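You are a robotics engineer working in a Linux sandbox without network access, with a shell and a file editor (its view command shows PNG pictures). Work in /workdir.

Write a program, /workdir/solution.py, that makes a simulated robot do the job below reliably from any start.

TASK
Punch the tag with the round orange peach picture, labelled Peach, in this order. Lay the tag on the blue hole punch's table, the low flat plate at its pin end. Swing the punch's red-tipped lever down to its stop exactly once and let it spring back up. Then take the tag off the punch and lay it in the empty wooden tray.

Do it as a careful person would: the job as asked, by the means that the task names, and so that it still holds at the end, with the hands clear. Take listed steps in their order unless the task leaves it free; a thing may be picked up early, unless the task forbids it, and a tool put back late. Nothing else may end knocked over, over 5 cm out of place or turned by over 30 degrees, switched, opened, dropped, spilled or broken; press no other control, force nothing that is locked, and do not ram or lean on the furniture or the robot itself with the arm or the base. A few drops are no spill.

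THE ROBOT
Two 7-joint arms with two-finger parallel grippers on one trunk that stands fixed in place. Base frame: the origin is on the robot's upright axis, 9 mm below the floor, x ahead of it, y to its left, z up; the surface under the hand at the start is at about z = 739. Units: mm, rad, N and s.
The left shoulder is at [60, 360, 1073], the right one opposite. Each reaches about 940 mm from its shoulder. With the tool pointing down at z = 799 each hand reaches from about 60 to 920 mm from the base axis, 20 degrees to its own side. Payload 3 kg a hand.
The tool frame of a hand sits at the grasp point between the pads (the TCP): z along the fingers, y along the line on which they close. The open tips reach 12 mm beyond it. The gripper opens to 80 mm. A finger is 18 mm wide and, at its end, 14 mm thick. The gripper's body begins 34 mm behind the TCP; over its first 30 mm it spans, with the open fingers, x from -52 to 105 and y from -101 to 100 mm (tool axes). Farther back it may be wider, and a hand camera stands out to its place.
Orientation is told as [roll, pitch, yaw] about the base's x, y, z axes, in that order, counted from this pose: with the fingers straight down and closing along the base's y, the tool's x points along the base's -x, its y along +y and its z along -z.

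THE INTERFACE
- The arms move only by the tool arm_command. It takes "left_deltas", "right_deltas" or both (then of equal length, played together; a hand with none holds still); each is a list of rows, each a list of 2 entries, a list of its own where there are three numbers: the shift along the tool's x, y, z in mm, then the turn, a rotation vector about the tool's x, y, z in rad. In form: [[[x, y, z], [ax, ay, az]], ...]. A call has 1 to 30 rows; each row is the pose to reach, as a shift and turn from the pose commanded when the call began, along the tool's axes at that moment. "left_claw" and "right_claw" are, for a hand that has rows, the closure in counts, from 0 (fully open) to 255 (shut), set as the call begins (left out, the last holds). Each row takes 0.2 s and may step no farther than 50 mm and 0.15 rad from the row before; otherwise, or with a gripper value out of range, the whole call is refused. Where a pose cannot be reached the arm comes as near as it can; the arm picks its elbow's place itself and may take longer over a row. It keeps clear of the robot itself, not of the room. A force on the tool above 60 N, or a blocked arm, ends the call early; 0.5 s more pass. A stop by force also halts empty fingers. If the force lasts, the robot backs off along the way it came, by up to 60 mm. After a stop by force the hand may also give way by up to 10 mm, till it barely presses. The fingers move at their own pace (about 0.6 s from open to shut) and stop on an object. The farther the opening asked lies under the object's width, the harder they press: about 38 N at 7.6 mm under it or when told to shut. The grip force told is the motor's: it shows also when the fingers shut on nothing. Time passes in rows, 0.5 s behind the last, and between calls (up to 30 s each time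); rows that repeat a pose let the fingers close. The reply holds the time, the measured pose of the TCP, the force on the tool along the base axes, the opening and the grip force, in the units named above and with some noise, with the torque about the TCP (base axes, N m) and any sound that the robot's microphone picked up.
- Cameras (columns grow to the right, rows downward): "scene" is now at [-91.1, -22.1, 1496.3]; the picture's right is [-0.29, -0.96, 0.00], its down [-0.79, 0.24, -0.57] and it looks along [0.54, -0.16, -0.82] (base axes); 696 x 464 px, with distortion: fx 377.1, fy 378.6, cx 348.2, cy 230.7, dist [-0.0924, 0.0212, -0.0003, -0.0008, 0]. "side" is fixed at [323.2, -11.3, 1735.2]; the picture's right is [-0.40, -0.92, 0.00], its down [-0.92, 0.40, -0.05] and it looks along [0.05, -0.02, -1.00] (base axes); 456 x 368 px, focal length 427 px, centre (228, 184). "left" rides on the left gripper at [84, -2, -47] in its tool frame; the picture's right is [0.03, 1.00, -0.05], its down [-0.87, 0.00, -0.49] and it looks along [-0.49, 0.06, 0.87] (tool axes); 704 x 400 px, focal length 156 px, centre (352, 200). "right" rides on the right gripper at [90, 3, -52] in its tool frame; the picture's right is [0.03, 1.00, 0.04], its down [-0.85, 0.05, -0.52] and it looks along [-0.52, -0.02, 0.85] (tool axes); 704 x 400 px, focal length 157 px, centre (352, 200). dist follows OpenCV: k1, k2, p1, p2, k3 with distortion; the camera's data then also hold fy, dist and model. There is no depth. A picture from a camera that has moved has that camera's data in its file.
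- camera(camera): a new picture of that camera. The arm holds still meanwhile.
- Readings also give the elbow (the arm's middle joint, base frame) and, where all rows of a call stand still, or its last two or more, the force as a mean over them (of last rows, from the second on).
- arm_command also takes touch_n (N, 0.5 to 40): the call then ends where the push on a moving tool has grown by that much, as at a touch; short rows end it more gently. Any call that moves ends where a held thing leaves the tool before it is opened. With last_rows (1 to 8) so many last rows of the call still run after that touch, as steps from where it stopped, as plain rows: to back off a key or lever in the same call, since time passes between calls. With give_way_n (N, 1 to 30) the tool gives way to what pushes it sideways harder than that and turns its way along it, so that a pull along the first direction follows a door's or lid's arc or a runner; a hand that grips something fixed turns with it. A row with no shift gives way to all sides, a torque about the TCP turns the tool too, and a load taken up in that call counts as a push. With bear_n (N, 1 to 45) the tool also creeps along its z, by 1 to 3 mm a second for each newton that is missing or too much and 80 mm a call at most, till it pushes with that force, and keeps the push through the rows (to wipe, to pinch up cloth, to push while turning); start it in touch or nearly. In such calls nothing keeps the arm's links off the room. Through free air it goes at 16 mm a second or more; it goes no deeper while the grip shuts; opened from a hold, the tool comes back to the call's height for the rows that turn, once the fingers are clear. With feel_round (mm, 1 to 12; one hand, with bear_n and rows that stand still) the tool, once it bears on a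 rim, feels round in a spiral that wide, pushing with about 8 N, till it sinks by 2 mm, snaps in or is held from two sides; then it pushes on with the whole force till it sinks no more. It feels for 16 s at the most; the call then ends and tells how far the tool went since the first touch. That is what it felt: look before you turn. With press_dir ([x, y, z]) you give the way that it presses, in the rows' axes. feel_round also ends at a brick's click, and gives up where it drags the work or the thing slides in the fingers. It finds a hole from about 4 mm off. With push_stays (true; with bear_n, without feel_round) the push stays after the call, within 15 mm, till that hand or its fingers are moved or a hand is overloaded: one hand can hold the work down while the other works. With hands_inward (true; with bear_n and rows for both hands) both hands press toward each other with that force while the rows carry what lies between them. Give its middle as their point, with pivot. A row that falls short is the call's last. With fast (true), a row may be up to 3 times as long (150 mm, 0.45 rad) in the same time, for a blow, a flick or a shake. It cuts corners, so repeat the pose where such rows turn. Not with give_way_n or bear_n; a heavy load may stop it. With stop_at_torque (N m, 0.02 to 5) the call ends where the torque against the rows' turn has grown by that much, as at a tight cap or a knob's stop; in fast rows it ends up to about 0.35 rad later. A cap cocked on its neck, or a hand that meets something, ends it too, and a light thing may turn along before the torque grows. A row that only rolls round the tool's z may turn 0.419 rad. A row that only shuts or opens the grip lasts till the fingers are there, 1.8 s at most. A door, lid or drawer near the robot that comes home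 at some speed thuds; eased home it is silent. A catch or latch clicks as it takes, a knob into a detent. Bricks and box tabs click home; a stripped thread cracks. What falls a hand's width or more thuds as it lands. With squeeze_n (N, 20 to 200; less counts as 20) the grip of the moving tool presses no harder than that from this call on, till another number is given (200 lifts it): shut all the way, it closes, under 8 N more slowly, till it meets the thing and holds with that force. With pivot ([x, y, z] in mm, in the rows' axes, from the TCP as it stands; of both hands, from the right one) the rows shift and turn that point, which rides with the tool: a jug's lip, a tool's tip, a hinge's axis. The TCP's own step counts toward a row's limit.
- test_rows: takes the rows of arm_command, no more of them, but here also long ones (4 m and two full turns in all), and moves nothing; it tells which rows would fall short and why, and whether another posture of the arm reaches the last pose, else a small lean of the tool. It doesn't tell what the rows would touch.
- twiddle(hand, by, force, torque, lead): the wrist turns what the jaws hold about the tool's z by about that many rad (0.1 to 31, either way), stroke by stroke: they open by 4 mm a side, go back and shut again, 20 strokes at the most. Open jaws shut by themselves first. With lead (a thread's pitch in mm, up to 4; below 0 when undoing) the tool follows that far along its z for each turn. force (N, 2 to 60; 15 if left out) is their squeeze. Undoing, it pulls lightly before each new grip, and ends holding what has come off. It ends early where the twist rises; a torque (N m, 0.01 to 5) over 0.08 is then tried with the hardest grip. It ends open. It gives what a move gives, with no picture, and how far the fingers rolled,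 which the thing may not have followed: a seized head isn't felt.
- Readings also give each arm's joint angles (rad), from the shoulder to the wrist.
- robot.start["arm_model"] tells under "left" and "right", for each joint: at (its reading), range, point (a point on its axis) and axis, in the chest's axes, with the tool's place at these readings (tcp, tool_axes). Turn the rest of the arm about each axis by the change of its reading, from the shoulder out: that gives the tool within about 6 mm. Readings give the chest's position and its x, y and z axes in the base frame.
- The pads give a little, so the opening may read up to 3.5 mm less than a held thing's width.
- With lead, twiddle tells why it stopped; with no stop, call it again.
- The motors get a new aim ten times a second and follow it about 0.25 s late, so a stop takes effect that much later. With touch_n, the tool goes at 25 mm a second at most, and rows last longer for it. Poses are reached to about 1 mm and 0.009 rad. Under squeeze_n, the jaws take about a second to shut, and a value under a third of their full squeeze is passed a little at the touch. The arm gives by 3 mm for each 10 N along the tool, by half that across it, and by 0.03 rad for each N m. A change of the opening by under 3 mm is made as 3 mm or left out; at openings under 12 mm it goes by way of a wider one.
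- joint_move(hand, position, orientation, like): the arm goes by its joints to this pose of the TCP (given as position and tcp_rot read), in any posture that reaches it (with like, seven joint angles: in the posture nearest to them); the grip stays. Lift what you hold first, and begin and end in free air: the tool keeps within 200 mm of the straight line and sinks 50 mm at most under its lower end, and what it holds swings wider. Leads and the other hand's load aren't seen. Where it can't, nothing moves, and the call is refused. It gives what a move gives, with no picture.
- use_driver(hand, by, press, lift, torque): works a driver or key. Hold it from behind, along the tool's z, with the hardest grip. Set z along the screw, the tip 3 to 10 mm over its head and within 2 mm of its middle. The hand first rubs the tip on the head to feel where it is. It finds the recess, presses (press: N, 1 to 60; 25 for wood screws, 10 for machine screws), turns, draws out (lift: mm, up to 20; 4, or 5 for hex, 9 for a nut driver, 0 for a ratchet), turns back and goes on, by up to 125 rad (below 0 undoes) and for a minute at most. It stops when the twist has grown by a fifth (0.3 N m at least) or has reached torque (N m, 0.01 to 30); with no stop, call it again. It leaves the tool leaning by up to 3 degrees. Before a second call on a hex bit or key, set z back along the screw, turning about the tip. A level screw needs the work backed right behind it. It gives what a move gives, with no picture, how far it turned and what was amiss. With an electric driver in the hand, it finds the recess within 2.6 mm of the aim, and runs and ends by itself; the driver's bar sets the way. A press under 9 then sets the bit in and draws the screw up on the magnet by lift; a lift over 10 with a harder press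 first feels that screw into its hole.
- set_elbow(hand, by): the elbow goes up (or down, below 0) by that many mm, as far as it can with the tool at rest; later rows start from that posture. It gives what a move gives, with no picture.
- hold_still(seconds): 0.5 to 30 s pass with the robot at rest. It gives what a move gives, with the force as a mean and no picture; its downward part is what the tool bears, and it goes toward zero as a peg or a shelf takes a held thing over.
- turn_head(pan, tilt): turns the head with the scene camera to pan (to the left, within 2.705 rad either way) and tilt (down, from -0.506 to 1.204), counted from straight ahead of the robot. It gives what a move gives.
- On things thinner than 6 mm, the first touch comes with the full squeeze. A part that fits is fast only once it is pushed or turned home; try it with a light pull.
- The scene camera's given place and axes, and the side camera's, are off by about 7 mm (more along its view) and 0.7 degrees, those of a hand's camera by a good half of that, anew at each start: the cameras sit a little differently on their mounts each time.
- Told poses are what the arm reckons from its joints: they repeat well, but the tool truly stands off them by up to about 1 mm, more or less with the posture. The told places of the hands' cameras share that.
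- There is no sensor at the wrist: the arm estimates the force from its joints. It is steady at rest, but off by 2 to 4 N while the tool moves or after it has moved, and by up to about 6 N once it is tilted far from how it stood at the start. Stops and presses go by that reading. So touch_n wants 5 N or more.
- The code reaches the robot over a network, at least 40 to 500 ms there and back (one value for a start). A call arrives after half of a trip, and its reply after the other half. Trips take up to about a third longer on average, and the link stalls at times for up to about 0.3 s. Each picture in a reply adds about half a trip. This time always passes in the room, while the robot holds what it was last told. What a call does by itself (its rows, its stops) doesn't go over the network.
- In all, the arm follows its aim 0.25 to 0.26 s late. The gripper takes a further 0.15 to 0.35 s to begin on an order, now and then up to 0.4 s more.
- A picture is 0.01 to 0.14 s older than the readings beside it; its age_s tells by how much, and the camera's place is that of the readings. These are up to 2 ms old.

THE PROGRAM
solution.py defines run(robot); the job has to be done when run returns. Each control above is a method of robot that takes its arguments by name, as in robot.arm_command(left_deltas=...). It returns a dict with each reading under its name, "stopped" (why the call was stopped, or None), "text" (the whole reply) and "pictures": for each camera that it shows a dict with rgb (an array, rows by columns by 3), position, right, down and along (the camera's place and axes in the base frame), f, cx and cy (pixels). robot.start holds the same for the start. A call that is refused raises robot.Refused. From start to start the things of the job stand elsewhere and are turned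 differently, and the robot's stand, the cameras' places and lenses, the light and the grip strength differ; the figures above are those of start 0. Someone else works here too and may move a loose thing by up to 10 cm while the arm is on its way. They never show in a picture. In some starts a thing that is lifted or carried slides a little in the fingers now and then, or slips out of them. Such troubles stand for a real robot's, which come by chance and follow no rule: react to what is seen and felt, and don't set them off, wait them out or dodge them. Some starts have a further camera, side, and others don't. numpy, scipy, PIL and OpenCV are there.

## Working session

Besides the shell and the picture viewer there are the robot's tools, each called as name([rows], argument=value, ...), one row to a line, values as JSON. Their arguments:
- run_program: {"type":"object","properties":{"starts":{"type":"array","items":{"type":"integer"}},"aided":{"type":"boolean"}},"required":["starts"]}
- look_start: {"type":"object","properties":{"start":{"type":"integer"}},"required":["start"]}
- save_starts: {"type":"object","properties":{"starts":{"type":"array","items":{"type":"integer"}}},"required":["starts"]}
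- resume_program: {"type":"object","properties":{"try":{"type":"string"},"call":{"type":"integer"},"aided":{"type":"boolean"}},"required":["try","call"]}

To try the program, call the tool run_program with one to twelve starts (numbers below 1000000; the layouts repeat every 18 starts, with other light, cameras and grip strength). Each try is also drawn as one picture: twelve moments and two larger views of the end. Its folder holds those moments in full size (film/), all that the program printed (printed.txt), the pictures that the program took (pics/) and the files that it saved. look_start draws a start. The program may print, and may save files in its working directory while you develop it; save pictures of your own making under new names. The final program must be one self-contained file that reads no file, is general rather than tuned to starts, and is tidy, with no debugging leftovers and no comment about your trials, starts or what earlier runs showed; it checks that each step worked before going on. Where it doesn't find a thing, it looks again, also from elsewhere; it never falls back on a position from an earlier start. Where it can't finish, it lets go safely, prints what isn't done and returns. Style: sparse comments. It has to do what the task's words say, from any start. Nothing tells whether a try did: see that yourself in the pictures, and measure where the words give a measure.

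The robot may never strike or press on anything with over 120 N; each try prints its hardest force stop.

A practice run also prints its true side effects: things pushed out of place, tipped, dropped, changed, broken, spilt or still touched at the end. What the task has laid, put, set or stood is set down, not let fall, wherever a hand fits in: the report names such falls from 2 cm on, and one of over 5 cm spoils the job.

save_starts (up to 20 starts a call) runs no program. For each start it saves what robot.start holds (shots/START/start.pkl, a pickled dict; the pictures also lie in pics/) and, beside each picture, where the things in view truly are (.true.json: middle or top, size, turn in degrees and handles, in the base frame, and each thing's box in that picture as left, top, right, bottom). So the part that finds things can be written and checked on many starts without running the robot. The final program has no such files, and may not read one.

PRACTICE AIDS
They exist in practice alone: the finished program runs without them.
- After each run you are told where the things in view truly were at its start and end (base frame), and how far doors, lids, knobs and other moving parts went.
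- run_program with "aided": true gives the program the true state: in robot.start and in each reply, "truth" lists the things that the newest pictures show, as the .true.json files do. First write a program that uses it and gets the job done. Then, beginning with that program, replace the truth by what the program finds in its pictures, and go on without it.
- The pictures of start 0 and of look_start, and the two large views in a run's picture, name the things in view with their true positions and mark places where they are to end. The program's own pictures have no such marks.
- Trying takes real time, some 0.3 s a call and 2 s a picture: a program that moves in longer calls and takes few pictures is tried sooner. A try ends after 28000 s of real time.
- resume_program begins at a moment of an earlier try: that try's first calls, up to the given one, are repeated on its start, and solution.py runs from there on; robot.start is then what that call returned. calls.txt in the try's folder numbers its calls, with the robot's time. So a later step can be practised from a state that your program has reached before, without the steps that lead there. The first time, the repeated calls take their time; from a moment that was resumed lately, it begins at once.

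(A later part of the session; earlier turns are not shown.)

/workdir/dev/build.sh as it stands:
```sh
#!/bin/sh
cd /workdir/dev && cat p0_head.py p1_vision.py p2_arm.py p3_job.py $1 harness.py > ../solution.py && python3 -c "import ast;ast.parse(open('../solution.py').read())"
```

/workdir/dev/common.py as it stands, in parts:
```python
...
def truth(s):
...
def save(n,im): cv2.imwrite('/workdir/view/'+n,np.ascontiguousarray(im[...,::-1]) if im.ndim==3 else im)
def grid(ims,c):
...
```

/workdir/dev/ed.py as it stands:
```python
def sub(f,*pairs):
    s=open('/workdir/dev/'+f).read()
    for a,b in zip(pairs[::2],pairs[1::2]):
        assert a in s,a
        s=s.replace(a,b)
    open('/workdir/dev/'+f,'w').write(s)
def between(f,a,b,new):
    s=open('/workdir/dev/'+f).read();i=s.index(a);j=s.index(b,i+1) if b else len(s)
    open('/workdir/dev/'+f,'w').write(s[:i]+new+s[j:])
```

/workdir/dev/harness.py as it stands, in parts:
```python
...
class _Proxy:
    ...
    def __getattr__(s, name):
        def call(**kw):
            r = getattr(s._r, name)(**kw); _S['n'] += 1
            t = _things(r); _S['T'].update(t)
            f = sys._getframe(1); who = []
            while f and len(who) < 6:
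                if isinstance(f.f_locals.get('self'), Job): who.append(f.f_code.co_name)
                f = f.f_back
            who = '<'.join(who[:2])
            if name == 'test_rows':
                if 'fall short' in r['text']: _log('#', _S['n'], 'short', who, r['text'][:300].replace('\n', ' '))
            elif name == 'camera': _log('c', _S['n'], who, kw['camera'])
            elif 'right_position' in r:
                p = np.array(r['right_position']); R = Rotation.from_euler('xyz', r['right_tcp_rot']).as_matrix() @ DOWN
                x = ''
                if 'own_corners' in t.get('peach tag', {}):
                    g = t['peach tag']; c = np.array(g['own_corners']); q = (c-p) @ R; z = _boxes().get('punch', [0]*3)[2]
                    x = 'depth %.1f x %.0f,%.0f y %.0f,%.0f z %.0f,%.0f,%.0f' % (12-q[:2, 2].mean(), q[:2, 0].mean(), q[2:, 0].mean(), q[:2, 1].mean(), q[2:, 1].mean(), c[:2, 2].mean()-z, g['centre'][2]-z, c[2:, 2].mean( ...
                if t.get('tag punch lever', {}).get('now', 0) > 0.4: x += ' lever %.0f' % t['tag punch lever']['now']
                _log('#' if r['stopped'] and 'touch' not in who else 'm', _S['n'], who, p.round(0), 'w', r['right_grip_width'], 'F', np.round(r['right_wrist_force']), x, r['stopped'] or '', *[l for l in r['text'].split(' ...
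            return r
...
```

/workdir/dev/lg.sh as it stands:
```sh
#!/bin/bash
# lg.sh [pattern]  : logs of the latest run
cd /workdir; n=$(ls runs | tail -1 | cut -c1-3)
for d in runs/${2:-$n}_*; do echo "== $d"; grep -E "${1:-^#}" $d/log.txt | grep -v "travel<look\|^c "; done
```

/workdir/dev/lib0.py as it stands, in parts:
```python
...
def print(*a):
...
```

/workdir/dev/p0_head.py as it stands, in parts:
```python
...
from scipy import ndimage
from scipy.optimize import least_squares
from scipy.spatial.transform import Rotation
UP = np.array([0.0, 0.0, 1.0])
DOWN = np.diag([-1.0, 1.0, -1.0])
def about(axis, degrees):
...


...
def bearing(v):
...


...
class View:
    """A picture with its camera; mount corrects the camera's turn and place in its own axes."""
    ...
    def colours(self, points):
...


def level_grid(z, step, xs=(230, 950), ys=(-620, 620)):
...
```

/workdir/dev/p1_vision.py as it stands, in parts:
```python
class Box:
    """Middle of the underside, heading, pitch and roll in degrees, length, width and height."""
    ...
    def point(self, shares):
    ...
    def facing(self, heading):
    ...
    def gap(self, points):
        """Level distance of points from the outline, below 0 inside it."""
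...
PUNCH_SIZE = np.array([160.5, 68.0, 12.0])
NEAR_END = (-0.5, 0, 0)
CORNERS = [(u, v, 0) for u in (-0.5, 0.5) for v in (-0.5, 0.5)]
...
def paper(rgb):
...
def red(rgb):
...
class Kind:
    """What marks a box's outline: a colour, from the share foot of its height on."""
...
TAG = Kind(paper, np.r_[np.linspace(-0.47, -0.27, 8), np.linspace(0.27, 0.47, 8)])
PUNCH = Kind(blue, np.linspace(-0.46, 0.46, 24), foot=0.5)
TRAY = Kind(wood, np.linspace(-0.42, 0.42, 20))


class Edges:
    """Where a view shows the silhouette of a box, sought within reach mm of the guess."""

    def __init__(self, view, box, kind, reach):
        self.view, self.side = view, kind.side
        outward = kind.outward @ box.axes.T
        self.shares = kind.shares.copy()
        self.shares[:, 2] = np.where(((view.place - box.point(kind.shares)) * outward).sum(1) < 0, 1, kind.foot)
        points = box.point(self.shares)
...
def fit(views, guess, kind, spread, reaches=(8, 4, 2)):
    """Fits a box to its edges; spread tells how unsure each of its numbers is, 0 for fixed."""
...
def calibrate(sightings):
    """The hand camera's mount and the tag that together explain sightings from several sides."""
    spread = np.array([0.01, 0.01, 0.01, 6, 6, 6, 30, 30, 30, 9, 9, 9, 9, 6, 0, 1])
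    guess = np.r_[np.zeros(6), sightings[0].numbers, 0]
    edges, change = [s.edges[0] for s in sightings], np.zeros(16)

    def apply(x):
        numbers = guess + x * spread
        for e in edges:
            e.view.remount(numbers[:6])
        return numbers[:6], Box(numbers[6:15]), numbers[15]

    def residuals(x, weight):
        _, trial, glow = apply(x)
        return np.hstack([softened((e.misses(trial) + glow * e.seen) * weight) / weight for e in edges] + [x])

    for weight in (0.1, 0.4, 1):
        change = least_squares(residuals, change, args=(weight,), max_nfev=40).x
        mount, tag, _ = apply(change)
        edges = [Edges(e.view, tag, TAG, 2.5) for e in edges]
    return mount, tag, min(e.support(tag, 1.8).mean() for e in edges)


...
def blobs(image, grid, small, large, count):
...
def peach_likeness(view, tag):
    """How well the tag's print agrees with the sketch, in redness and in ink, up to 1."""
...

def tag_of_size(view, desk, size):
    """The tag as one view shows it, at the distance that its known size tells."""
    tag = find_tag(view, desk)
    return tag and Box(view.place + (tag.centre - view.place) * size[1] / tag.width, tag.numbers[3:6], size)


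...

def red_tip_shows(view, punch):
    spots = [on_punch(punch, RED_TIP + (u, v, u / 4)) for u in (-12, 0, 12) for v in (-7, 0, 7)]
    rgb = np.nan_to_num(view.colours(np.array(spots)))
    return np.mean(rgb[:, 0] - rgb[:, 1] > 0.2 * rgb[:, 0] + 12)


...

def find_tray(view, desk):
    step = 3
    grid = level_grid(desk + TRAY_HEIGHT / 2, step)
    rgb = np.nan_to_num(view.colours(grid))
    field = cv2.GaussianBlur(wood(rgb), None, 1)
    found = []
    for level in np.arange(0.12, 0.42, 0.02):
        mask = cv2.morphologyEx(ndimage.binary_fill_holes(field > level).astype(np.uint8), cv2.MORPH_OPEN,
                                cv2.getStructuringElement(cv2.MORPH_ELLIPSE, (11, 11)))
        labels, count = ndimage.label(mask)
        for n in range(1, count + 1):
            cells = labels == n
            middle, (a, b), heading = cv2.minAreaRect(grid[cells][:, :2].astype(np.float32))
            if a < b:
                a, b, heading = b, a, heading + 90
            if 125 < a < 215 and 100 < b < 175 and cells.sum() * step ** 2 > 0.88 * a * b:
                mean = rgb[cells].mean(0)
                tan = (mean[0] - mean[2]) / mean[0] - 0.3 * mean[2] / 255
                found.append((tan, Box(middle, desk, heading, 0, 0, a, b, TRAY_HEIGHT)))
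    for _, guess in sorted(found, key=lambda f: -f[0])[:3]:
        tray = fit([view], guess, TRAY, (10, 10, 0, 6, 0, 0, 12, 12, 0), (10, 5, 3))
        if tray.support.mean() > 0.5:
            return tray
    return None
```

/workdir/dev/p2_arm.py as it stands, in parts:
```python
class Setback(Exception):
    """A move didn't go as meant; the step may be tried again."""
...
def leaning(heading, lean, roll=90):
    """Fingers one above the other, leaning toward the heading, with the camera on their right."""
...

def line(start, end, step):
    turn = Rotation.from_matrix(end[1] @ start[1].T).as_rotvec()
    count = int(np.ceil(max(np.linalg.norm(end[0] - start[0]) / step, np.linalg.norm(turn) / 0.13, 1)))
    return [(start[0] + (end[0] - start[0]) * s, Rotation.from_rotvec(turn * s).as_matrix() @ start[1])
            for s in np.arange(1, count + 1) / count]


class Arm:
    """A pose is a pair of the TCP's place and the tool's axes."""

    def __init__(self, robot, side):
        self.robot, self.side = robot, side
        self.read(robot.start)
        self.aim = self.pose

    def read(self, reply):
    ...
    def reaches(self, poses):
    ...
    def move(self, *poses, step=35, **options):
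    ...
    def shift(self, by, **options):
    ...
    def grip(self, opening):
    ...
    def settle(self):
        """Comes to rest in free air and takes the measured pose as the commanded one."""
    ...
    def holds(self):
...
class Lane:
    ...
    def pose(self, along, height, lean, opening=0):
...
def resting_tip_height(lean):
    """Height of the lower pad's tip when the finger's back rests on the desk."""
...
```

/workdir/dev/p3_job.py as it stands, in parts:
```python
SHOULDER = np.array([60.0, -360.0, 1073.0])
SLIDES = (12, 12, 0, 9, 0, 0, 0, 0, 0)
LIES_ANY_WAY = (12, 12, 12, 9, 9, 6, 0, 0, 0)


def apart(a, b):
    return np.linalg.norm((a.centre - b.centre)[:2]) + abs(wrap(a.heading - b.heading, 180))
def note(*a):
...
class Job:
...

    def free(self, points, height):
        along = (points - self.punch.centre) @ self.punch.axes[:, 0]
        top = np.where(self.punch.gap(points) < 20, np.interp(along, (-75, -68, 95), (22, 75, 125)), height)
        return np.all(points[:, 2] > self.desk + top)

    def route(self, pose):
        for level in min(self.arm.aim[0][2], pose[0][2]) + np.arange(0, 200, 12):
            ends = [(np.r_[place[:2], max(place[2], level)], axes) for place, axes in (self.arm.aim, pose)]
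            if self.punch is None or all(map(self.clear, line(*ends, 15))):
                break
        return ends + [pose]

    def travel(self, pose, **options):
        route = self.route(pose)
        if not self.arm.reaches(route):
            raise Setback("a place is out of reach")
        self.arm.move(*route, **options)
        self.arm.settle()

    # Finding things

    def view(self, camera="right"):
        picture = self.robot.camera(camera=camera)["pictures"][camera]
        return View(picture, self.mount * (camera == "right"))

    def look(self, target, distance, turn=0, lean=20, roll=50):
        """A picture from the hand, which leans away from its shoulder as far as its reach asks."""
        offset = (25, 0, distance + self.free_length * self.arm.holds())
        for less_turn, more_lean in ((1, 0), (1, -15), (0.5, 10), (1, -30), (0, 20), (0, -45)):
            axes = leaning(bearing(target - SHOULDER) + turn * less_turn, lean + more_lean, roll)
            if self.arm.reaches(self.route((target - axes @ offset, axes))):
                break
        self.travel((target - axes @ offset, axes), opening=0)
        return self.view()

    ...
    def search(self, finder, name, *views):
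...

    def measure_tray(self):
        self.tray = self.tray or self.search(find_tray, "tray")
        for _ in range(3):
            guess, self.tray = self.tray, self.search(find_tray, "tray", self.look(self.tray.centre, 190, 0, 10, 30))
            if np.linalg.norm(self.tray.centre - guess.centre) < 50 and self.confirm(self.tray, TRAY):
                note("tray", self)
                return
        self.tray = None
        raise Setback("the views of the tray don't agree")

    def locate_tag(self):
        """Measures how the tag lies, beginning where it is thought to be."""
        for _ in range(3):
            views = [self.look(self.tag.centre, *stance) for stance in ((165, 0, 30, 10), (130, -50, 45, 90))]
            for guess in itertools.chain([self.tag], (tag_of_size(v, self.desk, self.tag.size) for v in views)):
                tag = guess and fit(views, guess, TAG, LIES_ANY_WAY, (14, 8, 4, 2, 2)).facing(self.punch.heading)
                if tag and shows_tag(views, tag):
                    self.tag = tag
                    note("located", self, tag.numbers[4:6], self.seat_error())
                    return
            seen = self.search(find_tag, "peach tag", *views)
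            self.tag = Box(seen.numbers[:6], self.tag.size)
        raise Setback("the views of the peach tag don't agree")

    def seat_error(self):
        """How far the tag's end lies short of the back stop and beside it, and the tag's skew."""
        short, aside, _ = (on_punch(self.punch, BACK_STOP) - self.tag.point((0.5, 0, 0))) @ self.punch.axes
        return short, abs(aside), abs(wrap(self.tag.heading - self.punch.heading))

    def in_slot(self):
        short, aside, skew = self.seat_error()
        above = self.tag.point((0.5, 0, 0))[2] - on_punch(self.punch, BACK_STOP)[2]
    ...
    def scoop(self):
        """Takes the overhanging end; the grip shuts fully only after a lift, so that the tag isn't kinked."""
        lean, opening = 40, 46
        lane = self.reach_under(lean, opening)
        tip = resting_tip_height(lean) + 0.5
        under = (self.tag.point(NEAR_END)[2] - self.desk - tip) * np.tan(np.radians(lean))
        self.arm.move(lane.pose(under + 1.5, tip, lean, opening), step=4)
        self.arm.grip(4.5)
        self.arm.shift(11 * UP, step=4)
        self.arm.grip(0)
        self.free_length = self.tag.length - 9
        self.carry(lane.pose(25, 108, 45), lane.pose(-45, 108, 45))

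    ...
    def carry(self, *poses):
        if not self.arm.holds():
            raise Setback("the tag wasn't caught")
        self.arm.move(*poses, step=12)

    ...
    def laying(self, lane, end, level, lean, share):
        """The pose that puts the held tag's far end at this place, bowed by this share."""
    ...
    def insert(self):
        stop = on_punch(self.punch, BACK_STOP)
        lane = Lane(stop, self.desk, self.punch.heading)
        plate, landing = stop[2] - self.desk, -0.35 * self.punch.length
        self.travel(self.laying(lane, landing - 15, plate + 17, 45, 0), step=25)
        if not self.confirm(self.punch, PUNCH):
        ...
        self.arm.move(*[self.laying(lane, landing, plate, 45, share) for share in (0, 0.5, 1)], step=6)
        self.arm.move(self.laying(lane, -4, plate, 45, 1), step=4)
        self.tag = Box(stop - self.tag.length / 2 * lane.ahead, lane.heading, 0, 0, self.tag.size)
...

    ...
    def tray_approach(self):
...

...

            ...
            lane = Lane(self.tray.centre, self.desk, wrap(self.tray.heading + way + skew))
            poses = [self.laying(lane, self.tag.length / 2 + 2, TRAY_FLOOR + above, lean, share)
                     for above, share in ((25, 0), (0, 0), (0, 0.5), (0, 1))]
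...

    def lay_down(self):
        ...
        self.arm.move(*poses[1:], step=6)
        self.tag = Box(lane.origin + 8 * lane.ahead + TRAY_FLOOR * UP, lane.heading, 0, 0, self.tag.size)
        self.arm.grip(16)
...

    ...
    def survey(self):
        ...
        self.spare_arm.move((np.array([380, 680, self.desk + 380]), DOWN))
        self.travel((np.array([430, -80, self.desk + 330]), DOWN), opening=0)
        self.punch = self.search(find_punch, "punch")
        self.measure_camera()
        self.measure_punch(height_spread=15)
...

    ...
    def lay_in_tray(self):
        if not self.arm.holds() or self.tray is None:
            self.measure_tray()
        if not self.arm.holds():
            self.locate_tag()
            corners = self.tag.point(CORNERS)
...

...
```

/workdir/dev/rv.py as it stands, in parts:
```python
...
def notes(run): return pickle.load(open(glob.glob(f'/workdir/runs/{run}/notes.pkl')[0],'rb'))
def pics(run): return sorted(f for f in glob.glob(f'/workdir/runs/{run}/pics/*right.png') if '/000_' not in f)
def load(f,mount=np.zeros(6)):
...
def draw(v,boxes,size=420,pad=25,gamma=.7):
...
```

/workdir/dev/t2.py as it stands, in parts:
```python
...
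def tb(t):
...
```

run_program(starts=[13], aided=true)

```text
start 13: the program ran to its end; ended at 70 s after 74 calls; force stops 0; side effects: tag peach is still touched; picture: runs/015_start13/film.png
truly, at the start (base frame, mm): peach tag middle [453.0, 382.0, 818.0], its own corners [[392.0, 405.0, 818.0], [403.0, 340.0, 818.0], [514.0, 358.0, 818.0], [503.0, 424.0, 818.0]], 100% lying open; tag punch's table top [433.0, 197.0, 809.0], turned -85.0 degrees; tag punch lever middle [530.0, 206.0, 867.0], turned to -0.0 degrees (shut 0.0, open 21.0); wooden tag tray middle [459.0, -248.0, 806.0], turned 61.0 degrees; thread tension dial middle [706.0, -335.0, 1051.0], turned to 90.0 degrees (shut 0.0, open 180.0); cream ribbon reel middle [453.0, 382.0, 807.0], turned -85.0 degrees; muslin strip middle [619.0, 363.0, 797.0], its own corners [[554.0, 392.0, 797.0], [555.0, 339.0, 797.0], [684.0, 335.0, 797.0], [683.0, 389.0, 797.0]], 100% lying open; bobbin cover middle [675.0, -280.0, 880.0], slid to 0.0 (shut 0.0, open 39.0); presser foot middle [753.0, -272.0, 920.0], slid to 6.6 (shut 0.0, open 10.0); journal page middle [623.0, 527.0, 796.0], its own corners [[536.0, 571.0, 796.0], [552.0, 460.0, 796.0], [709.0, 483.0, 796.0], [693.0, 594.0, 796.0]], 100% lying open; brown thread bobbin middle [695.0, -278.0, 870.0], turned -85.0 degrees; accessory drawer middle [722.0, -204.0, 840.0], slid to 0.0 (shut 0.0, open 60.0); tag punch middle [506.0, 204.0, 826.0], turned -85.0 degrees; presser foot lever middle [856.0, -250.0, 979.0], turned to 70.0 degrees (shut 0.0, open 70.0); apple tag middle [633.0, 242.0, 797.0], its own corners [[574.0, 271.0, 797.0], [578.0, 205.0, 797.0], [691.0, 212.0, 797.0], [687.0, 278.0, 797.0]], 100% lying open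; stitch width dial middle [707.0, -426.0, 1018.0], turned to 96.0 degrees (shut 0.0, open 120.0)
truly, at the end (base frame, mm): peach tag middle [401.0, 373.0, 875.0], its own corners [[355.0, 399.0, 914.0], [365.0, 334.0, 913.0], [447.0, 347.0, 837.0], [436.0, 413.0, 837.0]], 79% lying open; tag punch's table top [433.0, 197.0, 809.0], turned -85.0 degrees; tag punch lever middle [530.0, 206.0, 867.0], turned to -0.0 degrees (shut 0.0, open 21.0); wooden tag tray middle [459.0, -248.0, 806.0], turned 61.0 degrees; cream ribbon reel middle [461.0, 383.0, 807.0], turned -85.0 degrees; tag punch middle [506.0, 204.0, 826.0], turned -85.0 degrees; muslin strip middle [619.0, 363.0, 797.0], its own corners [[554.0, 392.0, 797.0], [555.0, 339.0, 797.0], [684.0, 335.0, 797.0], [683.0, 389.0, 797.0]], 100% lying open; apple tag middle [633.0, 242.0, 797.0], its own corners [[574.0, 271.0, 797.0], [578.0, 205.0, 797.0], [691.0, 212.0, 797.0], [687.0, 278.0, 797.0]], 100% lying open; journal page middle [623.0, 527.0, 796.0], its own corners [[536.0, 571.0, 796.0], [552.0, 460.0, 796.0], [709.0, 483.0, 796.0], [693.0, 594.0, 796.0]], 100% lying open; lemon tag middle [637.0, 153.0, 797.0], its own corners [[575.0, 174.0, 797.0], [588.0, 109.0, 797.0], [699.0, 131.0, 797.0], [685.0, 196.0, 797.0]], 100% lying open; pear picture middle [764.0, 379.0, 796.0], its own corners [[709.0, 410.0, 796.0], [711.0, 345.0, 796.0], [818.0, 348.0, 796.0], [817.0, 412.0, 796.0]], 100% lying open; plum tag middle [650.0, 64.0, 797.0], its own corners [[592.0, 95.0, 797.0], [595.0, 29.0, 797.0], [707.0, 34.0, 797.0], [704.0, 100.0, 797.0]], 100% lying open; cherry picture middle [772.0, 294.0, 796.0], its own corners [[713.0, 316.0, 796.0], [725.0, 252.0, 796.0], [831.0, 272.0, 796.0], [819.0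, 335.0, 796.0]], 100% lying open
truly, parts that move: tag punch lever turns from 0 (shut) to 21 (open) degrees: -0 at the start, -0 to -0 on the way, -0 at the end; thread tension dial turns from 0 (shut) to 180 (open) degrees: 90 at the start, 90 to 90 on the way, 90 at the end; bobbin cover slides from 0 (shut) to 39 (open) mm: 0 at the start, 0 to 0 on the way, 0 at the end; presser foot slides from 0 (shut) to 10 (open) mm: 6.6 at the start, 6.6 to 6.6 on the way, 6.6 at the end; accessory drawer slides from 0 (shut) to 60 (open) mm: 0 at the start, 0 to 0 on the way, 0 at the end; presser foot lever turns from 0 (shut) to 70 (open) degrees: 70 at the start, 70 to 70 on the way, 70 at the end; stitch width dial turns from 0 (shut) to 120 (open) degrees: 96 at the start, 96 to 96 on the way, 96 at the end; stitch length dial turns from 0 (shut) to 90 (open) degrees: 60 at the start, 60 to 60 on the way, 60 at the end
Not done: laying the tag on the punch, punching it, laying it in the tray (a place is out of reach).
```

```bash
cd /workdir; dev/lg.sh '^#|Error|m [0-9]+ (scoop|carry)' | cut -c1-170
```

```text
== runs/015_start13
# 31 calib 5 [ 0.01 -0.   -0.   -1.77  2.47 -3.28] 0.98
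# 42 punch [1.   0.48 0.88 0.54]
# 42 survey punch err [-2.3 -1.   0.9  0.6 -4. ] desk err 0.9
# 52 shows [1. 1.] [0.85 0.85]
# 52 located tag err [-0.7 -0.8  1.5 -0.3 -1.8] desk err 0.9 [-0.23  1.26] [-37.34 185.56   3.57]
# 58 touch True -1.22
# 59 confirm [1.   0.06 1.   0.12] [-0.34 -2.15  0.   -0.18]
# 59 under tag err [-1.  -3.   1.5 -0.5 -1.8] desk err -0.3
m 60 scoop<pick_up [419. 373. 830.] w 45.8 F [ 0. -1.  2.] depth 15.0 x -2,-3 y 22,-64 z 22,22,22 
m 61 scoop<pick_up [419. 373. 830.] w 4.0 F [ 1. -1.  2.] depth 12.8 x -2,-3 y 3,-74 z 32,24,22 
m 62 scoop<pick_up [420. 373. 841.] w 3.8 F [-1. -2. -2.] depth 13.1 x -2,-3 y 3,-65 z 44,27,21 
m 63 scoop<pick_up [420. 373. 841.] w 1.5 F [-1. -2. -2.] depth 13.4 x -2,-3 y 2,-64 z 45,27,22 
m 64 carry<scoop [361. 365. 912.] w 1.5 F [ 0. -0. -1.] depth 13.6 x -2,-3 y -0,-4 z 118,79,41 
# 65 short travel<insert right hand would fall short: row 2, 3 (row 2: the arm would meet the other arm; short by 173.0 mm and 0.07 rad; another posture of the arm reache
# 65 SETBACK a place is out of reach
# 67 short travel<insert right hand would fall short: row 2, 3 (row 2: the arm would meet the other arm; short by 173.0 mm and 0.07 rad; another posture of the arm reache
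# 67 SETBACK a place is out of reach
# 69 short travel<insert right hand would fall short: row 2, 3 (row 2: the arm would meet the other arm; short by 173.0 mm and 0.07 rad; another posture of the arm reache
# 69 SETBACK a place is out of reach
# 71 short travel<insert right hand would fall short: row 2, 3 (row 2: the arm would meet the other arm; short by 173.0 mm and 0.07 rad; another posture of the arm reache
# 71 SETBACK a place is out of reach
# 73 short travel<insert right hand would fall short: row 2, 3 (row 2: the arm would meet the other arm; short by 173.0 mm and 0.07 rad; another posture of the arm reache
# 73 SETBACK a place is out of reach
```

```bash
cd /workdir; ls runs/015_start13/film; grep "# 65 short" runs/015_start13/log.txt; python3 - <<'E'
import cv2,glob
f=sorted(glob.glob('/workdir/runs/015_start13/film/*'))
im=cv2.imread('/workdir/runs/015_start13/film.png');print(im.shape)
cv2.imwrite('/workdir/view/a.png',cv2.resize(im,None,fx=.7,fy=.7,interpolation=cv2.INTER_AREA))
E
```

```text
00_0s.png
01_5s.png
02_7s.png
03_12s.png
04_17s.png
05_27s.png
06_34s.png
07_42s.png
08_49s.png
09_55s.png
10_66s.png
11_70s.png
# 65 short travel<insert right hand would fall short: row 2, 3 (row 2: the arm would meet the other arm; short by 173.0 mm and 0.07 rad; another posture of the arm reaches the last pose)
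(1000, 1280, 3)
```

View /workdir/view/a.png

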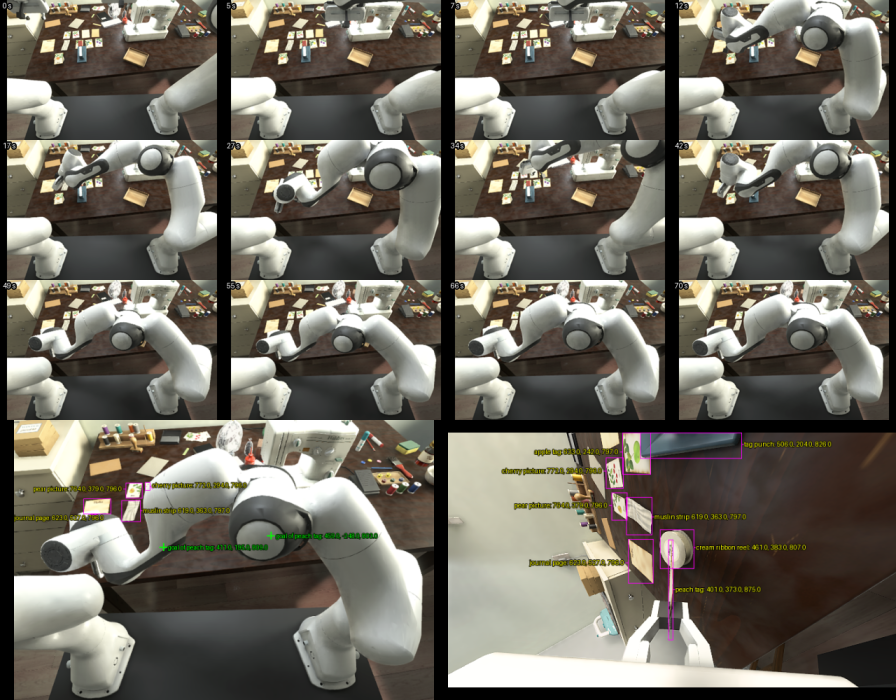

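```bash
cd /workdir/dev; python3 - <<'E'
from ed import *
between('p3_job.py','    def free(','    # Finding','''    def free(self, points, height):
        along, aside, above = ((points - self.punch.centre) @ self.punch.axes).T
        at_lever = (np.abs(aside) < 36) & (along > -76) & (along < 125)
        return np.all(above > np.where(at_lever, 95 + 0.3 * along, np.where(self.punch.gap(points) < 20, 22, height)))

    def route(self, pose, *onward):
        """The lowest clear way to a pose that the arm can follow: straight, or bent back or forward."""
        start = self.arm.aim
        middle = between(start, pose, 0.5)
        ahead = self.punch.axes[:, 0]
        routes = []
        for bend in (0, -abs((pose[0] - start[0]) @ ahead) / 2 - 5, 70):
            for level in min(start[0][2], pose[0][2]) + np.arange(0, 200, 12):
                stops = [(np.r_[place[:2], max(place[2], level)], axes)
                         for place, axes in (start, (middle[0] + bend * ahead, middle[1]), pose)]
                if all(map(self.clear, line(*stops[:2], 15) + line(*stops[1:], 15))):
                    break
            routes.append((level, stops + [pose]))
        return next((route for _, route in sorted(routes, key=lambda r: r[0])
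                     if self.arm.reaches(route + list(onward))), None)

    def travel(self, *choices, **options):
        """Goes to the first of these poses that is in reach."""
        route = next(filter(None, map(self.route, choices)), None)
        if route is None:
            raise Setback("a place is out of reach")
        self.arm.move(*route, **options)
        self.arm.settle()

''')
between('p3_job.py','        for less_turn','        return self.view()','''        stances = [leaning(bearing(target - SHOULDER) + turn * share, lean + more, roll)
                   for share, more in ((1, 0), (1, -15), (0.5, 10), (1, -30), (0, 20), (0, -45))]
        self.travel(*[(target - axes @ offset, axes) for axes in stances], opening=0)
''')
sub('p3_job.py','''        self.travel((np.array([430, -80, self.desk + 330]), DOWN), opening=0)
''','''        self.arm.move((np.array([420, -80, max(self.arm.aim[0][2], self.desk + 280)]), DOWN), opening=0)
''','''        tip = resting_tip_height(lean) + 0.5
        under = (self.tag.point(NEAR_END)[2] - self.desk - tip) * np.tan(np.radians(lean))
        self.arm.move(lane.pose(under + 1.5, tip, lean, opening), step=4)
        self.arm.grip(4.5)
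        self.arm.shift(11 * UP, step=4)
''','''        edge = self.tag.point(NEAR_END)[2] - self.desk
        tip = max(resting_tip_height(lean) + 0.5, edge - 11)
        under = (edge - tip) * np.tan(np.radians(lean)) + 1
        self.arm.move(lane.pose(-10, tip, lean, opening), lane.pose(under, tip, lean, opening), step=4)
        self.arm.grip(5.5)
        self.arm.move(lane.pose(under + 18, tip + 26, 43), step=4)
''','self.carry(lane.pose(25, 108, 45), lane.pose(-45, 108, 45))','self.carry(lane.pose(25, 110, 45))','self.tag.length - 9','self.tag.length - 10')
between('p2_arm.py','def line','class Arm','''def between(start, end, share):
    turn = Rotation.from_matrix(end[1] @ start[1].T).as_rotvec()
    return start[0] + (end[0] - start[0]) * share, Rotation.from_rotvec(turn * share).as_matrix() @ start[1]


def line(start, end, step):
    turn = Rotation.from_matrix(end[1] @ start[1].T).magnitude()
    count = int(np.ceil(max(np.linalg.norm(end[0] - start[0]) / step, turn / 0.13, 1)))
    return [between(start, end, n / count) for n in range(1, count + 1)]


''')
sub('p1_vision.py','''        mount, tag, _ = apply(change)
''','''        mount, tag, glow = apply(change)
''','''    return mount, tag, min(''','''    note("glow", glow, tag.length / tag.width, tag.numbers[4:6])
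    return mount, tag, min(''')
E
./build.sh
```

```text
(no output)
```

run_program(starts=[3], aided=true)

```text
start 3: the program ran to its end; ended at 272 s after 210 calls; force stops 0; side effects: none; picture: runs/016_start3/film.png
truly, at the start (base frame, mm): peach tag middle [430.0, 371.0, 805.0], its own corners [[370.0, 394.0, 805.0], [380.0, 330.0, 805.0], [489.0, 347.0, 805.0], [479.0, 412.0, 805.0]], 100% lying open; tag punch's table top [408.0, 190.0, 795.0], turned -85.0 degrees; tag punch lever middle [504.0, 198.0, 852.0], turned to -0.0 degrees (shut 0.0, open 21.0); wooden tag tray middle [398.0, -62.0, 793.0], turned 47.0 degrees; plum tag middle [620.0, 59.0, 783.0], its own corners [[564.0, 90.0, 783.0], [566.0, 25.0, 783.0], [676.0, 29.0, 783.0], [674.0, 94.0, 783.0]], 100% lying open; tag punch middle [480.0, 196.0, 811.0], turned -85.0 degrees; lemon tag middle [608.0, 146.0, 783.0], its own corners [[548.0, 167.0, 783.0], [560.0, 103.0, 783.0], [668.0, 124.0, 783.0], [656.0, 188.0, 783.0]], 100% lying open; cream ribbon reel middle [430.0, 371.0, 794.0], turned -85.0 degrees; thread take-up link middle [668.0, -271.0, 1061.0], slid to 0.0 (shut -2.0, open 38.0); apple tag middle [604.0, 233.0, 783.0], its own corners [[548.0, 262.0, 783.0], [551.0, 197.0, 783.0], [661.0, 203.0, 783.0], [658.0, 268.0, 783.0]], 100% lying open; accessory drawer middle [690.0, -204.0, 825.0], slid to 0.0 (shut 0.0, open 59.0); brown backing card middle [755.0, 95.0, 783.0], its own corners [[693.0, 129.0, 783.0], [696.0, 56.0, 783.0], [817.0, 60.0, 783.0], [814.0, 134.0, 783.0]], 100% lying open; bobbin cover middle [643.0, -278.0, 865.0], slid to 0.0 (shut 0.0, open 38.0); muslin strip middle [591.0, 352.0, 783.0], its own corners [[528.0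, 381.0, 783.0], [529.0, 328.0, 783.0], [655.0, 324.0, 783.0], [654.0, 377.0, 783.0]], 100% lying open; thread tension dial middle [674.0, -332.0, 1033.0], turned to 90.0 degrees (shut 0.0, open 180.0); brown thread bobbin middle [663.0, -276.0, 855.0], turned -85.0 degrees
truly, at the end (base frame, mm): peach tag middle [410.0, -48.0, 787.0], its own corners [[349.0, -67.0, 787.0], [397.0, -111.0, 787.0], [472.0, -30.0, 787.0], [424.0, 14.0, 787.0]], 100% lying open; tag punch's table top [409.0, 190.0, 795.0], turned -85.0 degrees; tag punch lever middle [504.0, 199.0, 852.0], turned to -0.0 degrees (shut 0.0, open 21.0); wooden tag tray middle [398.0, -62.0, 793.0], turned 47.0 degrees; tag punch middle [480.0, 196.0, 811.0], turned -85.0 degrees; plum tag middle [620.0, 59.0, 783.0], its own corners [[564.0, 90.0, 783.0], [566.0, 25.0, 783.0], [676.0, 29.0, 783.0], [674.0, 94.0, 783.0]], 100% lying open; lemon tag middle [609.0, 146.0, 783.0], its own corners [[548.0, 167.0, 783.0], [561.0, 103.0, 783.0], [669.0, 125.0, 783.0], [656.0, 189.0, 783.0]], 100% lying open; apple tag middle [605.0, 233.0, 783.0], its own corners [[548.0, 262.0, 783.0], [551.0, 197.0, 783.0], [661.0, 203.0, 783.0], [658.0, 268.0, 783.0]], 100% lying open; cream ribbon reel middle [432.0, 371.0, 794.0], turned -85.0 degrees; bobbin cover middle [643.0, -278.0, 865.0], slid to 0.0 (shut 0.0, open 38.0); accessory drawer middle [690.0, -204.0, 825.0], slid to 0.0 (shut 0.0, open 59.0); brown thread bobbin middle [663.0, -276.0, 855.0], turned -85.0 degrees
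truly, parts that move: tag punch lever turns from 0 (shut) to 21 (open) degrees: -0 at the start, -0 to 21 on the way, -0 at the end; thread take-up link slides from -2 (shut) to 38 (open) mm: 0 at the start, 0 to 0 on the way, 0 at the end; accessory drawer slides from 0 (shut) to 59 (open) mm: 0 at the start, 0 to 0 on the way, 0 at the end; bobbin cover slides from 0 (shut) to 38 (open) mm: 0 at the start, 0 to 0 on the way, 0 at the end; thread tension dial turns from 0 (shut) to 180 (open) degrees: 90 at the start, 90 to 90 on the way, 90 at the end; presser foot slides from 0 (shut) to 9 (open) mm: 6.5 at the start, 6.5 to 6.5 on the way, 6.5 at the end; feed dog slides from -1 (shut) to 3 (open) mm: -0 at the start, -0 to -0 on the way, -0 at the end; stitch width dial turns from 0 (shut) to 120 (open) degrees: 96 at the start, 96 to 96 on the way, 96 at the end
```

```bash
cd /workdir; dev/lg.sh '^#|Error|m [0-9]+ (scoop|carry|lay_down)' | cut -c1-170
```

```text
== runs/016_start3
# 21 short <genexpr><route right hand would fall short: row 3, 4 (row 3: the arm would meet the other arm; short by 17.0 mm and 0.105 rad; no clear posture reaches the la
# 22 short <genexpr><route right hand would fall short: row 2, 3, 4 (row 2: the arm would meet the other arm; short by 6.0 mm and 0.035 rad; no clear posture reaches the 
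# 26 glow 0.27 1.69 [-0.22  0.03]
# 26 calib 5 [-0.    0.   -0.    1.49  1.4  -1.28] 1.00
# 35 punch [1.   0.6  0.9  0.54]
# 35 survey punch err [-1.7 -0.8  1.3  0.9 -0.7] desk err 1.3
# 40 short <genexpr><route right hand would fall short: row 3, 4 (row 3: the arm would meet the other arm; short by 13.0 mm and 0.105 rad; no clear posture reaches the la
# 41 short <genexpr><route right hand would fall short: row 3, 4 (row 3: the arm would meet the other arm; short by 17.0 mm and 0.175 rad; no clear posture reaches the la
# 42 short <genexpr><route right hand would fall short: row 3, 4 (row 3: the arm would meet the other arm; short by 14.0 mm and 0.052 rad; no clear posture reaches the la
# 46 shows [1. 1.] [0.81 0.79]
# 46 located tag err [-0.6 -0.9  1.2  0.3  0.4] desk err 1.3 [-0.45  0.83] [-39.85 182.17   3.51]
# 52 touch True -1.84
# 53 confirm [1.   0.69 1.   0.81] [ 0.06  1.66  0.   -0.39]
# 53 under tag err [-0.5  0.8  1.2 -0.1  0.4] desk err -0.6
m 54 scoop<pick_up [394. 366. 818.] w 46.5 F [-1.  3.  1.] depth 14.0 x 1,1 y 23,-62 z 22,22,22 
m 55 scoop<pick_up [394. 366. 818.] w 5.2 F [-1.  3.  1.] depth 12.8 x 1,0 y 4,-72 z 34,24,22 
m 56 scoop<pick_up [395. 366. 830.] w 5.1 F [0. 3. 1.] depth 13.3 x 1,1 y 3,-55 z 46,28,18 
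m 57 scoop<pick_up [395. 366. 830.] w 1.6 F [0. 3. 1.] depth 13.5 x 1,0 y 1,-57 z 47,28,21 
m 58 carry<scoop [391. 366. 900.] w 1.6 F [-0.  3.  1.] depth 13.8 x 0,0 y -1,3 z 119,78,38 
# 59 short <genexpr><route right hand would fall short: row 2, 3, 4 (row 2: the arm would meet the other arm; short by 89.0 mm and 0.017 rad; another posture of the arm r
# 63 confirm [0.96 0.75 0.88 0.38] [-1.2   0.26  0.   -0.32]
# 77 shows [0.72 0.8 ] [0.52 0.47]
# 77 located tag err [-0.5 -1.1  1.  -0.1  0.3] desk err -0.6 [-1.04  1.07] [6.75 2.12 0.32]
# 90 shows [0.72 0.75] [0.53 0.48]
# 90 located tag err [-0.7 -1.8  1.4 -0.6  0.8] desk err -0.6 [-0.49  0.63] [4.76 2.89 0.72]
# 94 confirm [0.   0.25 1.   0.92] [ 1.69  0.27  0.   -0.31]
# 95 confirm [0.   0.44 0.5  0.38] [-0.26 -0.22  0.    0.57]
# 112 lever 25.50 20.67 [-2.5 -2.1 16.8]
# 124 confirm [1.   0.   0.95 1.  ] [0.07 0.1  0.   0.01]
# 124 tray punch err [-1.7 -0.8 -0.6  0.9 -0.7] tray err [ 4.2  6.1 -0.6  0.4 20.6] desk err -0.6
# 132 shows [0.69 0.75] [0.53 0.47]
# 132 located tag err [-0.9 -0.9  1.1 -0.3  0.8] desk err -0.6 [-0.94  1.34] [4.32 1.87 0.47]
# 138 touch True 0.29
# 139 confirm [1.   0.44 0.81 0.5 ] [0.73 2.19 0.   0.52]
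# 139 under tag err [-0.1  1.2  1.1  0.2  0.8] desk err -0.3
m 143 carry<draw_out [280. 176. 891.] w 1.6 F [0. 3. 0.] depth 14.9 x 0,2 y 0,3 z 110,70,30 
# 144 short <genexpr><route right hand would fall short: row 3, 4 (row 3: joint 3, 5 at its end (1 is at the shoulder); short by 46.0 mm and 0.122 rad; another posture of
# 145 short <genexpr><route right hand would fall short: row 3, 4 (row 3: joint 3, 5 at its end (1 is at the shoulder); short by 48.0 mm and 0.105 rad; another posture of
# 147 approach 47.42 0 45
# 148 short <genexpr><route right hand would fall short: row 3, 4 (row 3: joint 3, 5 at its end (1 is at the shoulder); short by 46.0 mm and 0.122 rad; another posture of
# 149 short <genexpr><route right hand would fall short: row 3, 4 (row 3: joint 3, 5 at its end (1 is at the shoulder); short by 48.0 mm and 0.105 rad; another posture of
# 153 confirm [1.   0.   1.   0.95] [-1.2  -0.04  0.   -0.03]
m 154 lay_down<lay_in_tray [375. -87. 826.] w 1.6 F [-1.  2.  0.] depth 15.6 x -0,1 y -0,-40 z 46,19,4 
m 155 lay_down<lay_in_tray [375. -87. 826.] w 15.6 F [-1.  2.  1.] depth 4.7 x 0,0 y 7,-48 z 33,18,4 
m 156 lay_down<lay_in_tray [375. -87. 826.] w 27.6 F [-1.  2.  1.] depth 0.8 x 0,-0 y 13,-49 z 26,15,4 
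m 157 lay_down<lay_in_tray [369. -94. 826.] w 27.6 F [-1.  2.  1.] depth -19.9 x -0,0 y 23,-55 z 4,4,4 
m 158 lay_down<lay_in_tray [370. -93. 906.] w 27.6 F [-0.  1. -0.] depth -76.7 x -0,0 y 80,1 z 4,4,4 
# 163 confirm [1. 1. 1. 1.] [-0.05 -0.02  0.   -0.01]
# 163 tray punch err [-1.7 -0.8 -0.3  0.9 -0.7] tray err [-0.6  0.3 -0.3  0.4  5.7] desk err -0.3
# 171 shows [0.66 0.3 ] [0.73 0.4 ]
# 196 SETBACK the peach tag was not found
# 202 confirm [1.   0.   0.95 1.  ] [ 0.   -0.01  0.   -0.01]
# 202 tray punch err [-1.7 -0.8 -0.3  0.9 -0.7] tray err [ 4.2  6.1 -0.3  0.5 19.9] desk err -0.3
# 210 shows [0.64 0.52] [0.54 0.49]
# 210 located tag err [1.  3.  1.  4.  0.5] desk err -0.3 [-3.37  4.05] [ 36.57 193.19  45.36]
```

```bash
cd /workdir/dev; python3 - <<'E'
from rv import *
r='016_start3';N=notes(r);m=N[0][2]['mount'];T=tb(truth(3));P=pics(r);print(len(P),[os.path.basename(p)[:3] for p in P]);print([(n[0],n[1]) for n in N])
C=[int(l.split()[1]) for l in open(f'/workdir/runs/{r}/log.txt') if l.startswith('c ') and l.strip().endswith('right')];print(C)
V={c:load(p,m) for c,p in zip(C,P)}
tr=[n for n in N if n[0]=='tray']
save('a.png',grid([draw(V[124],[Box(tr[0][2]['tray'])],400,gamma=1),draw(V[163],[Box(tr[1][2]['tray'])],400,gamma=1)]+[draw(V[c],[T[2]],400,gamma=1) for c in C if 163<c<=171],2))
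E
```

```text
36 ['009', '014', '019', '024', '031', '036', '041', '046', '054', '063', '075', '088', '092', '103', '108', '113', '114', '141', '146', '147', '151', '156', '164', '180', '190', '191', '195', '200', '205', '211', '217', '223', '230', '231', '235', '240']
[('survey', 35), ('located', 46), ('under', 53), ('located', 77), ('located', 90), ('tray', 124), ('located', 132), ('under', 139), ('tray', 163), ('tray', 202), ('located', 210)]
[8, 12, 16, 20, 26, 30, 35, 39, 46, 53, 63, 73, 77, 86, 90, 94, 95, 118, 123, 124, 128, 132, 139, 153, 162, 163, 167, 171, 176, 182, 188, 194, 201, 202, 206, 210]
```

View /workdir/view/a.png

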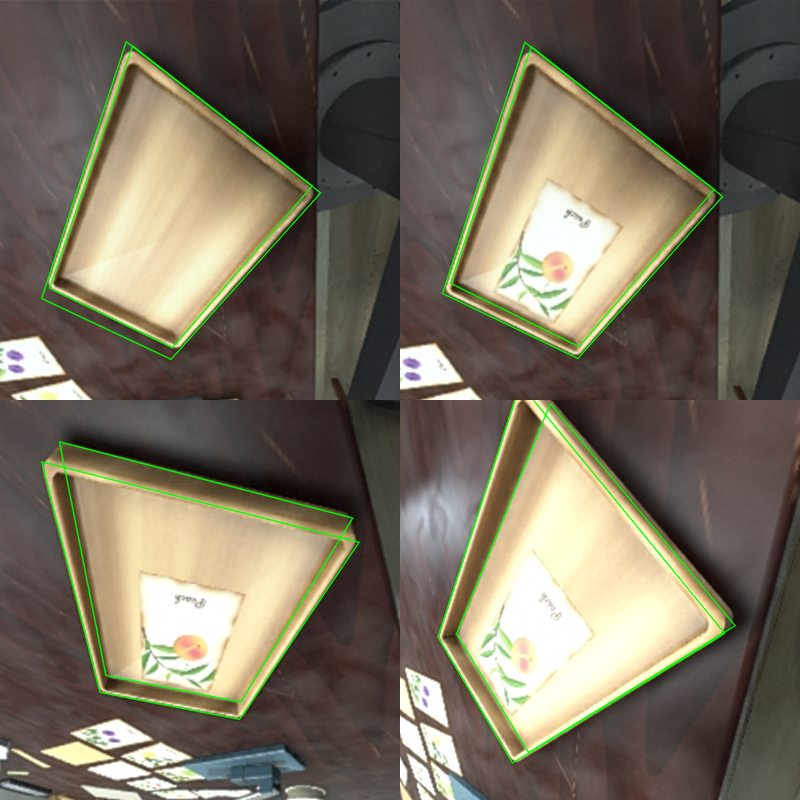

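```bash
cd /workdir/dev; python3 - <<'E'
from ed import *
between('p1_vision.py','def tag_of_size','def red_tip_shows','''def find_print(view, desk, size):
    """The likeliest tag by its print alone, which also shows on a ground as light as its paper."""
    grid = level_grid(desk + 10, 2.5)
    guesses = [Box(fruit - about("z", heading) @ (FRUIT * size), heading, 0, 0, size)
               for fruit in blobs(red(view.colours(grid)), grid, 2.5, 7, 10) for heading in range(0, 360, 12)]
    return max(guesses, key=lambda tag: peach_likeness(view, tag), default=None)


def measure_tag(views, guess):
    """How the tag lies, by its outline where that shows and else by its print; None if it isn't there."""
    def moved(x):
        return Box(guess.numbers + np.r_[x, 0, 0, 0] * LIES_ANY_WAY)

    def unlikeness(x):
        return 0.01 * x[4:] @ x[4:] - sum(peach_likeness(view, moved(x)) for view in views)

    change = np.zeros(6)
    for step in (0.7, 0.3):
        change = minimize(unlikeness, change, method="Nelder-Mead",
                          options={"initial_simplex": change + step * np.eye(7, 6), "maxfev": 250}).x
    whole = min(peach_likeness(view, moved(change)) for view in views) > 0.68
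    tag = fit(views, moved(change) if whole else guess, TAG, LIES_ANY_WAY, (14, 8, 4, 2, 2))
    support = min(e.support(tag, 1.6).mean() for e in tag.edges)
    note("measure", whole, support, np.array([peach_likeness(v, t) for t in (tag, moved(change)) for v in views]), moved(change).numbers[:6] - tag.numbers[:6])
    if support > (0.65 if whole else 0.5) and max(peach_likeness(view, tag) for view in views) > 0.35:
        return tag
    return moved(change) if whole else None


''')
sub('p1_vision.py','NEAR_END = (-0.5, 0, 0)','NEAR_END, FRUIT = (-0.5, 0, 0), (0.0, 0.1, 0)','class Edges:','''SLIDES = (12, 12, 0, 9, 0, 0, 0, 0, 0)
LIES_ANY_WAY = (12, 12, 12, 9, 9, 6, 0, 0, 0)


class Edges:''','''TRAY = Kind(wood, np.linspace(-0.42, 0.42, 20))

''','''TRAY = Kind(wood, np.linspace(-0.42, 0.42, 20))
''','def find_tray(view, desk):','def find_tray(view, desk, ruled_out=()):','''        if tray.support.mean() > 0.5:
''','''        if tray.support.mean() > 0.5 and all(tray.gap(place) > 0 for place in ruled_out):
''')
sub('p0_head.py','import least_squares','import least_squares, minimize')
between('p3_job.py','    def measure_tray','    def seat_error','''    def measure_tray(self):
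        flat_things = []
        for _ in range(4):
            above = self.look(self.tray.centre, 210, 0, 20, 160)
            guess = self.search(lambda view, desk: find_tray(view, desk, flat_things), "tray", above)
            centred = np.linalg.norm(self.tray.centre - guess.centre) < 45
            self.tray = guess
            if centred:
                views = [above, self.look(guess.centre, 200, 0, 20, 70)]
                self.tray = fit(views, guess, TRAY, (12, 12, 0, 6, 0, 0, 15, 15, 12), (14, 8, 4, 3))
                note("tray", self, self.tray.support, self.tray.size)
                if self.tray.size[2] < 7:
                    flat_things.append(self.tray.centre)
                elif self.tray.support.mean() > 0.6:
                    return
        raise Setback("the views of the tray don't agree")

    def locate_tag(self):
        """Measures how the tag lies, beginning where it is thought to be."""
        for _ in range(3):
            views = [self.look(self.tag.centre, *stance) for stance in ((140, 0, 22, 150), (140, -45, 35, 90))]
            for guess in itertools.chain([self.tag], (find_print(v, self.desk, self.tag.size) for v in views)):
                tag = guess and measure_tag(views, guess)
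                if tag and (peach_likeness(views[0], tag) > 0.6 or self.punch.gap(tag.centre) < 15):
                    self.tag = tag.facing(self.punch.heading)
                    note("located", self, self.tag.numbers[4:6], self.seat_error())
                    return
            self.tag = Box(self.search(find_tag, "peach tag", *views).numbers[:6], self.tag.size)
        raise Setback("the views of the peach tag don't agree")

''')
sub('p3_job.py','''SLIDES = (12, 12, 0, 9, 0, 0, 0, 0, 0)
LIES_ANY_WAY = (12, 12, 12, 9, 9, 6, 0, 0, 0)
''','','''        offset = (25, 0, distance + self.free_length * self.arm.holds())
''','''        distance += self.free_length * self.arm.holds()
        offset = (60 - 0.3 * distance, 0, distance)
''','''        self.punch = self.search(find_punch, "punch")
''','''        first = View(self.robot.start["pictures"]["scene"])
        self.punch = self.search(find_punch, "punch", first)
        self.tray = self.search(find_tray, "tray", first)
''','''        if not self.arm.holds() or self.tray is None:
            self.measure_tray()
        if not self.arm.holds():
''','''        if not self.arm.holds():
            self.measure_tray()
''','self.tag.length / 2 + 2, TRAY','self.tag.length / 2 - 3, TRAY','lane.origin + 8 * lane.ahead','lane.origin + 5 * lane.ahead','self.laying(lane, -4, plate','self.laying(lane, -2, plate','self.tag.length - 10','self.tag.length - 11')
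sub('harness.py',"'w', r['right_grip_width']","'q', np.round(r['right_joint angles'], 1) if 'travel' in who else '', 'w', r['right_grip_width']")
E
cat >> t2.py <<'E'
def note(*a): print(*a)
E
python3 - <<'E'
from rv import *
r='016_start3';N=notes(r);m=N[0][2]['mount'];T=tb(truth(3));P=pics(r)
C=[int(l.split()[1]) for l in open(f'/workdir/runs/{r}/log.txt') if l.startswith('c ') and l.strip().endswith('right')]
V={c:load(p,m) for c,p in zip(C,P)};size=N[0][2]['tag'][6:]
for a,b in ((39,46),(73,77),(167,171),(163,171)):
    t0=time.time();g=find_print(V[a],783,size);t=measure_tag([V[a],V[b]],g);print(g.numbers,t and t.numbers,time.time()-t0)
E
./build.sh
```

```text
measure True 1.0 [0.81 0.79 0.82 0.8 ] [-0.16  0.52  0.12 -0.11  1.25 -1.64]
[437.5  385.95 793.     0.     0.     0.   110.84  65.5    0.  ] [428.94 369.86 806.14   9.4   -0.47   0.87 110.84  65.5    0.  ] 0.5141394138336182
measure False 0.734375 [0.52 0.47 0.58 0.52] [ 2.1  -0.5   1.24 -3.67  4.11 -5.89]
[405.   190.95 793.     0.     0.     0.   110.84  65.5    0.  ] [400.99 185.43 796.55   5.6   -1.02   1.04 110.84  65.5    0.  ] 0.5898759365081787
measure True 0.296875 [0.72 0.41 0.82 0.73] [-10.05 -10.28  11.66   2.21   9.69   2.32]
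[407.37 -51.88 793.    48.     0.     0.   110.84  65.5    0.  ] [410.12 -48.22 788.13  48.02   2.24   0.95 110.84  65.5    0.  ] 0.6430785655975342
measure True 0.3125 [0.65 0.5  0.79 0.73] [-1.4  -4.81  8.28  0.03 14.17 -0.11]
[409.87 -49.38 793.    48.     0.     0.   110.84  65.5    0.  ] [410.47 -47.93 787.56  47.84   2.59   0.38 110.84  65.5    0.  ] 0.529310941696167
```

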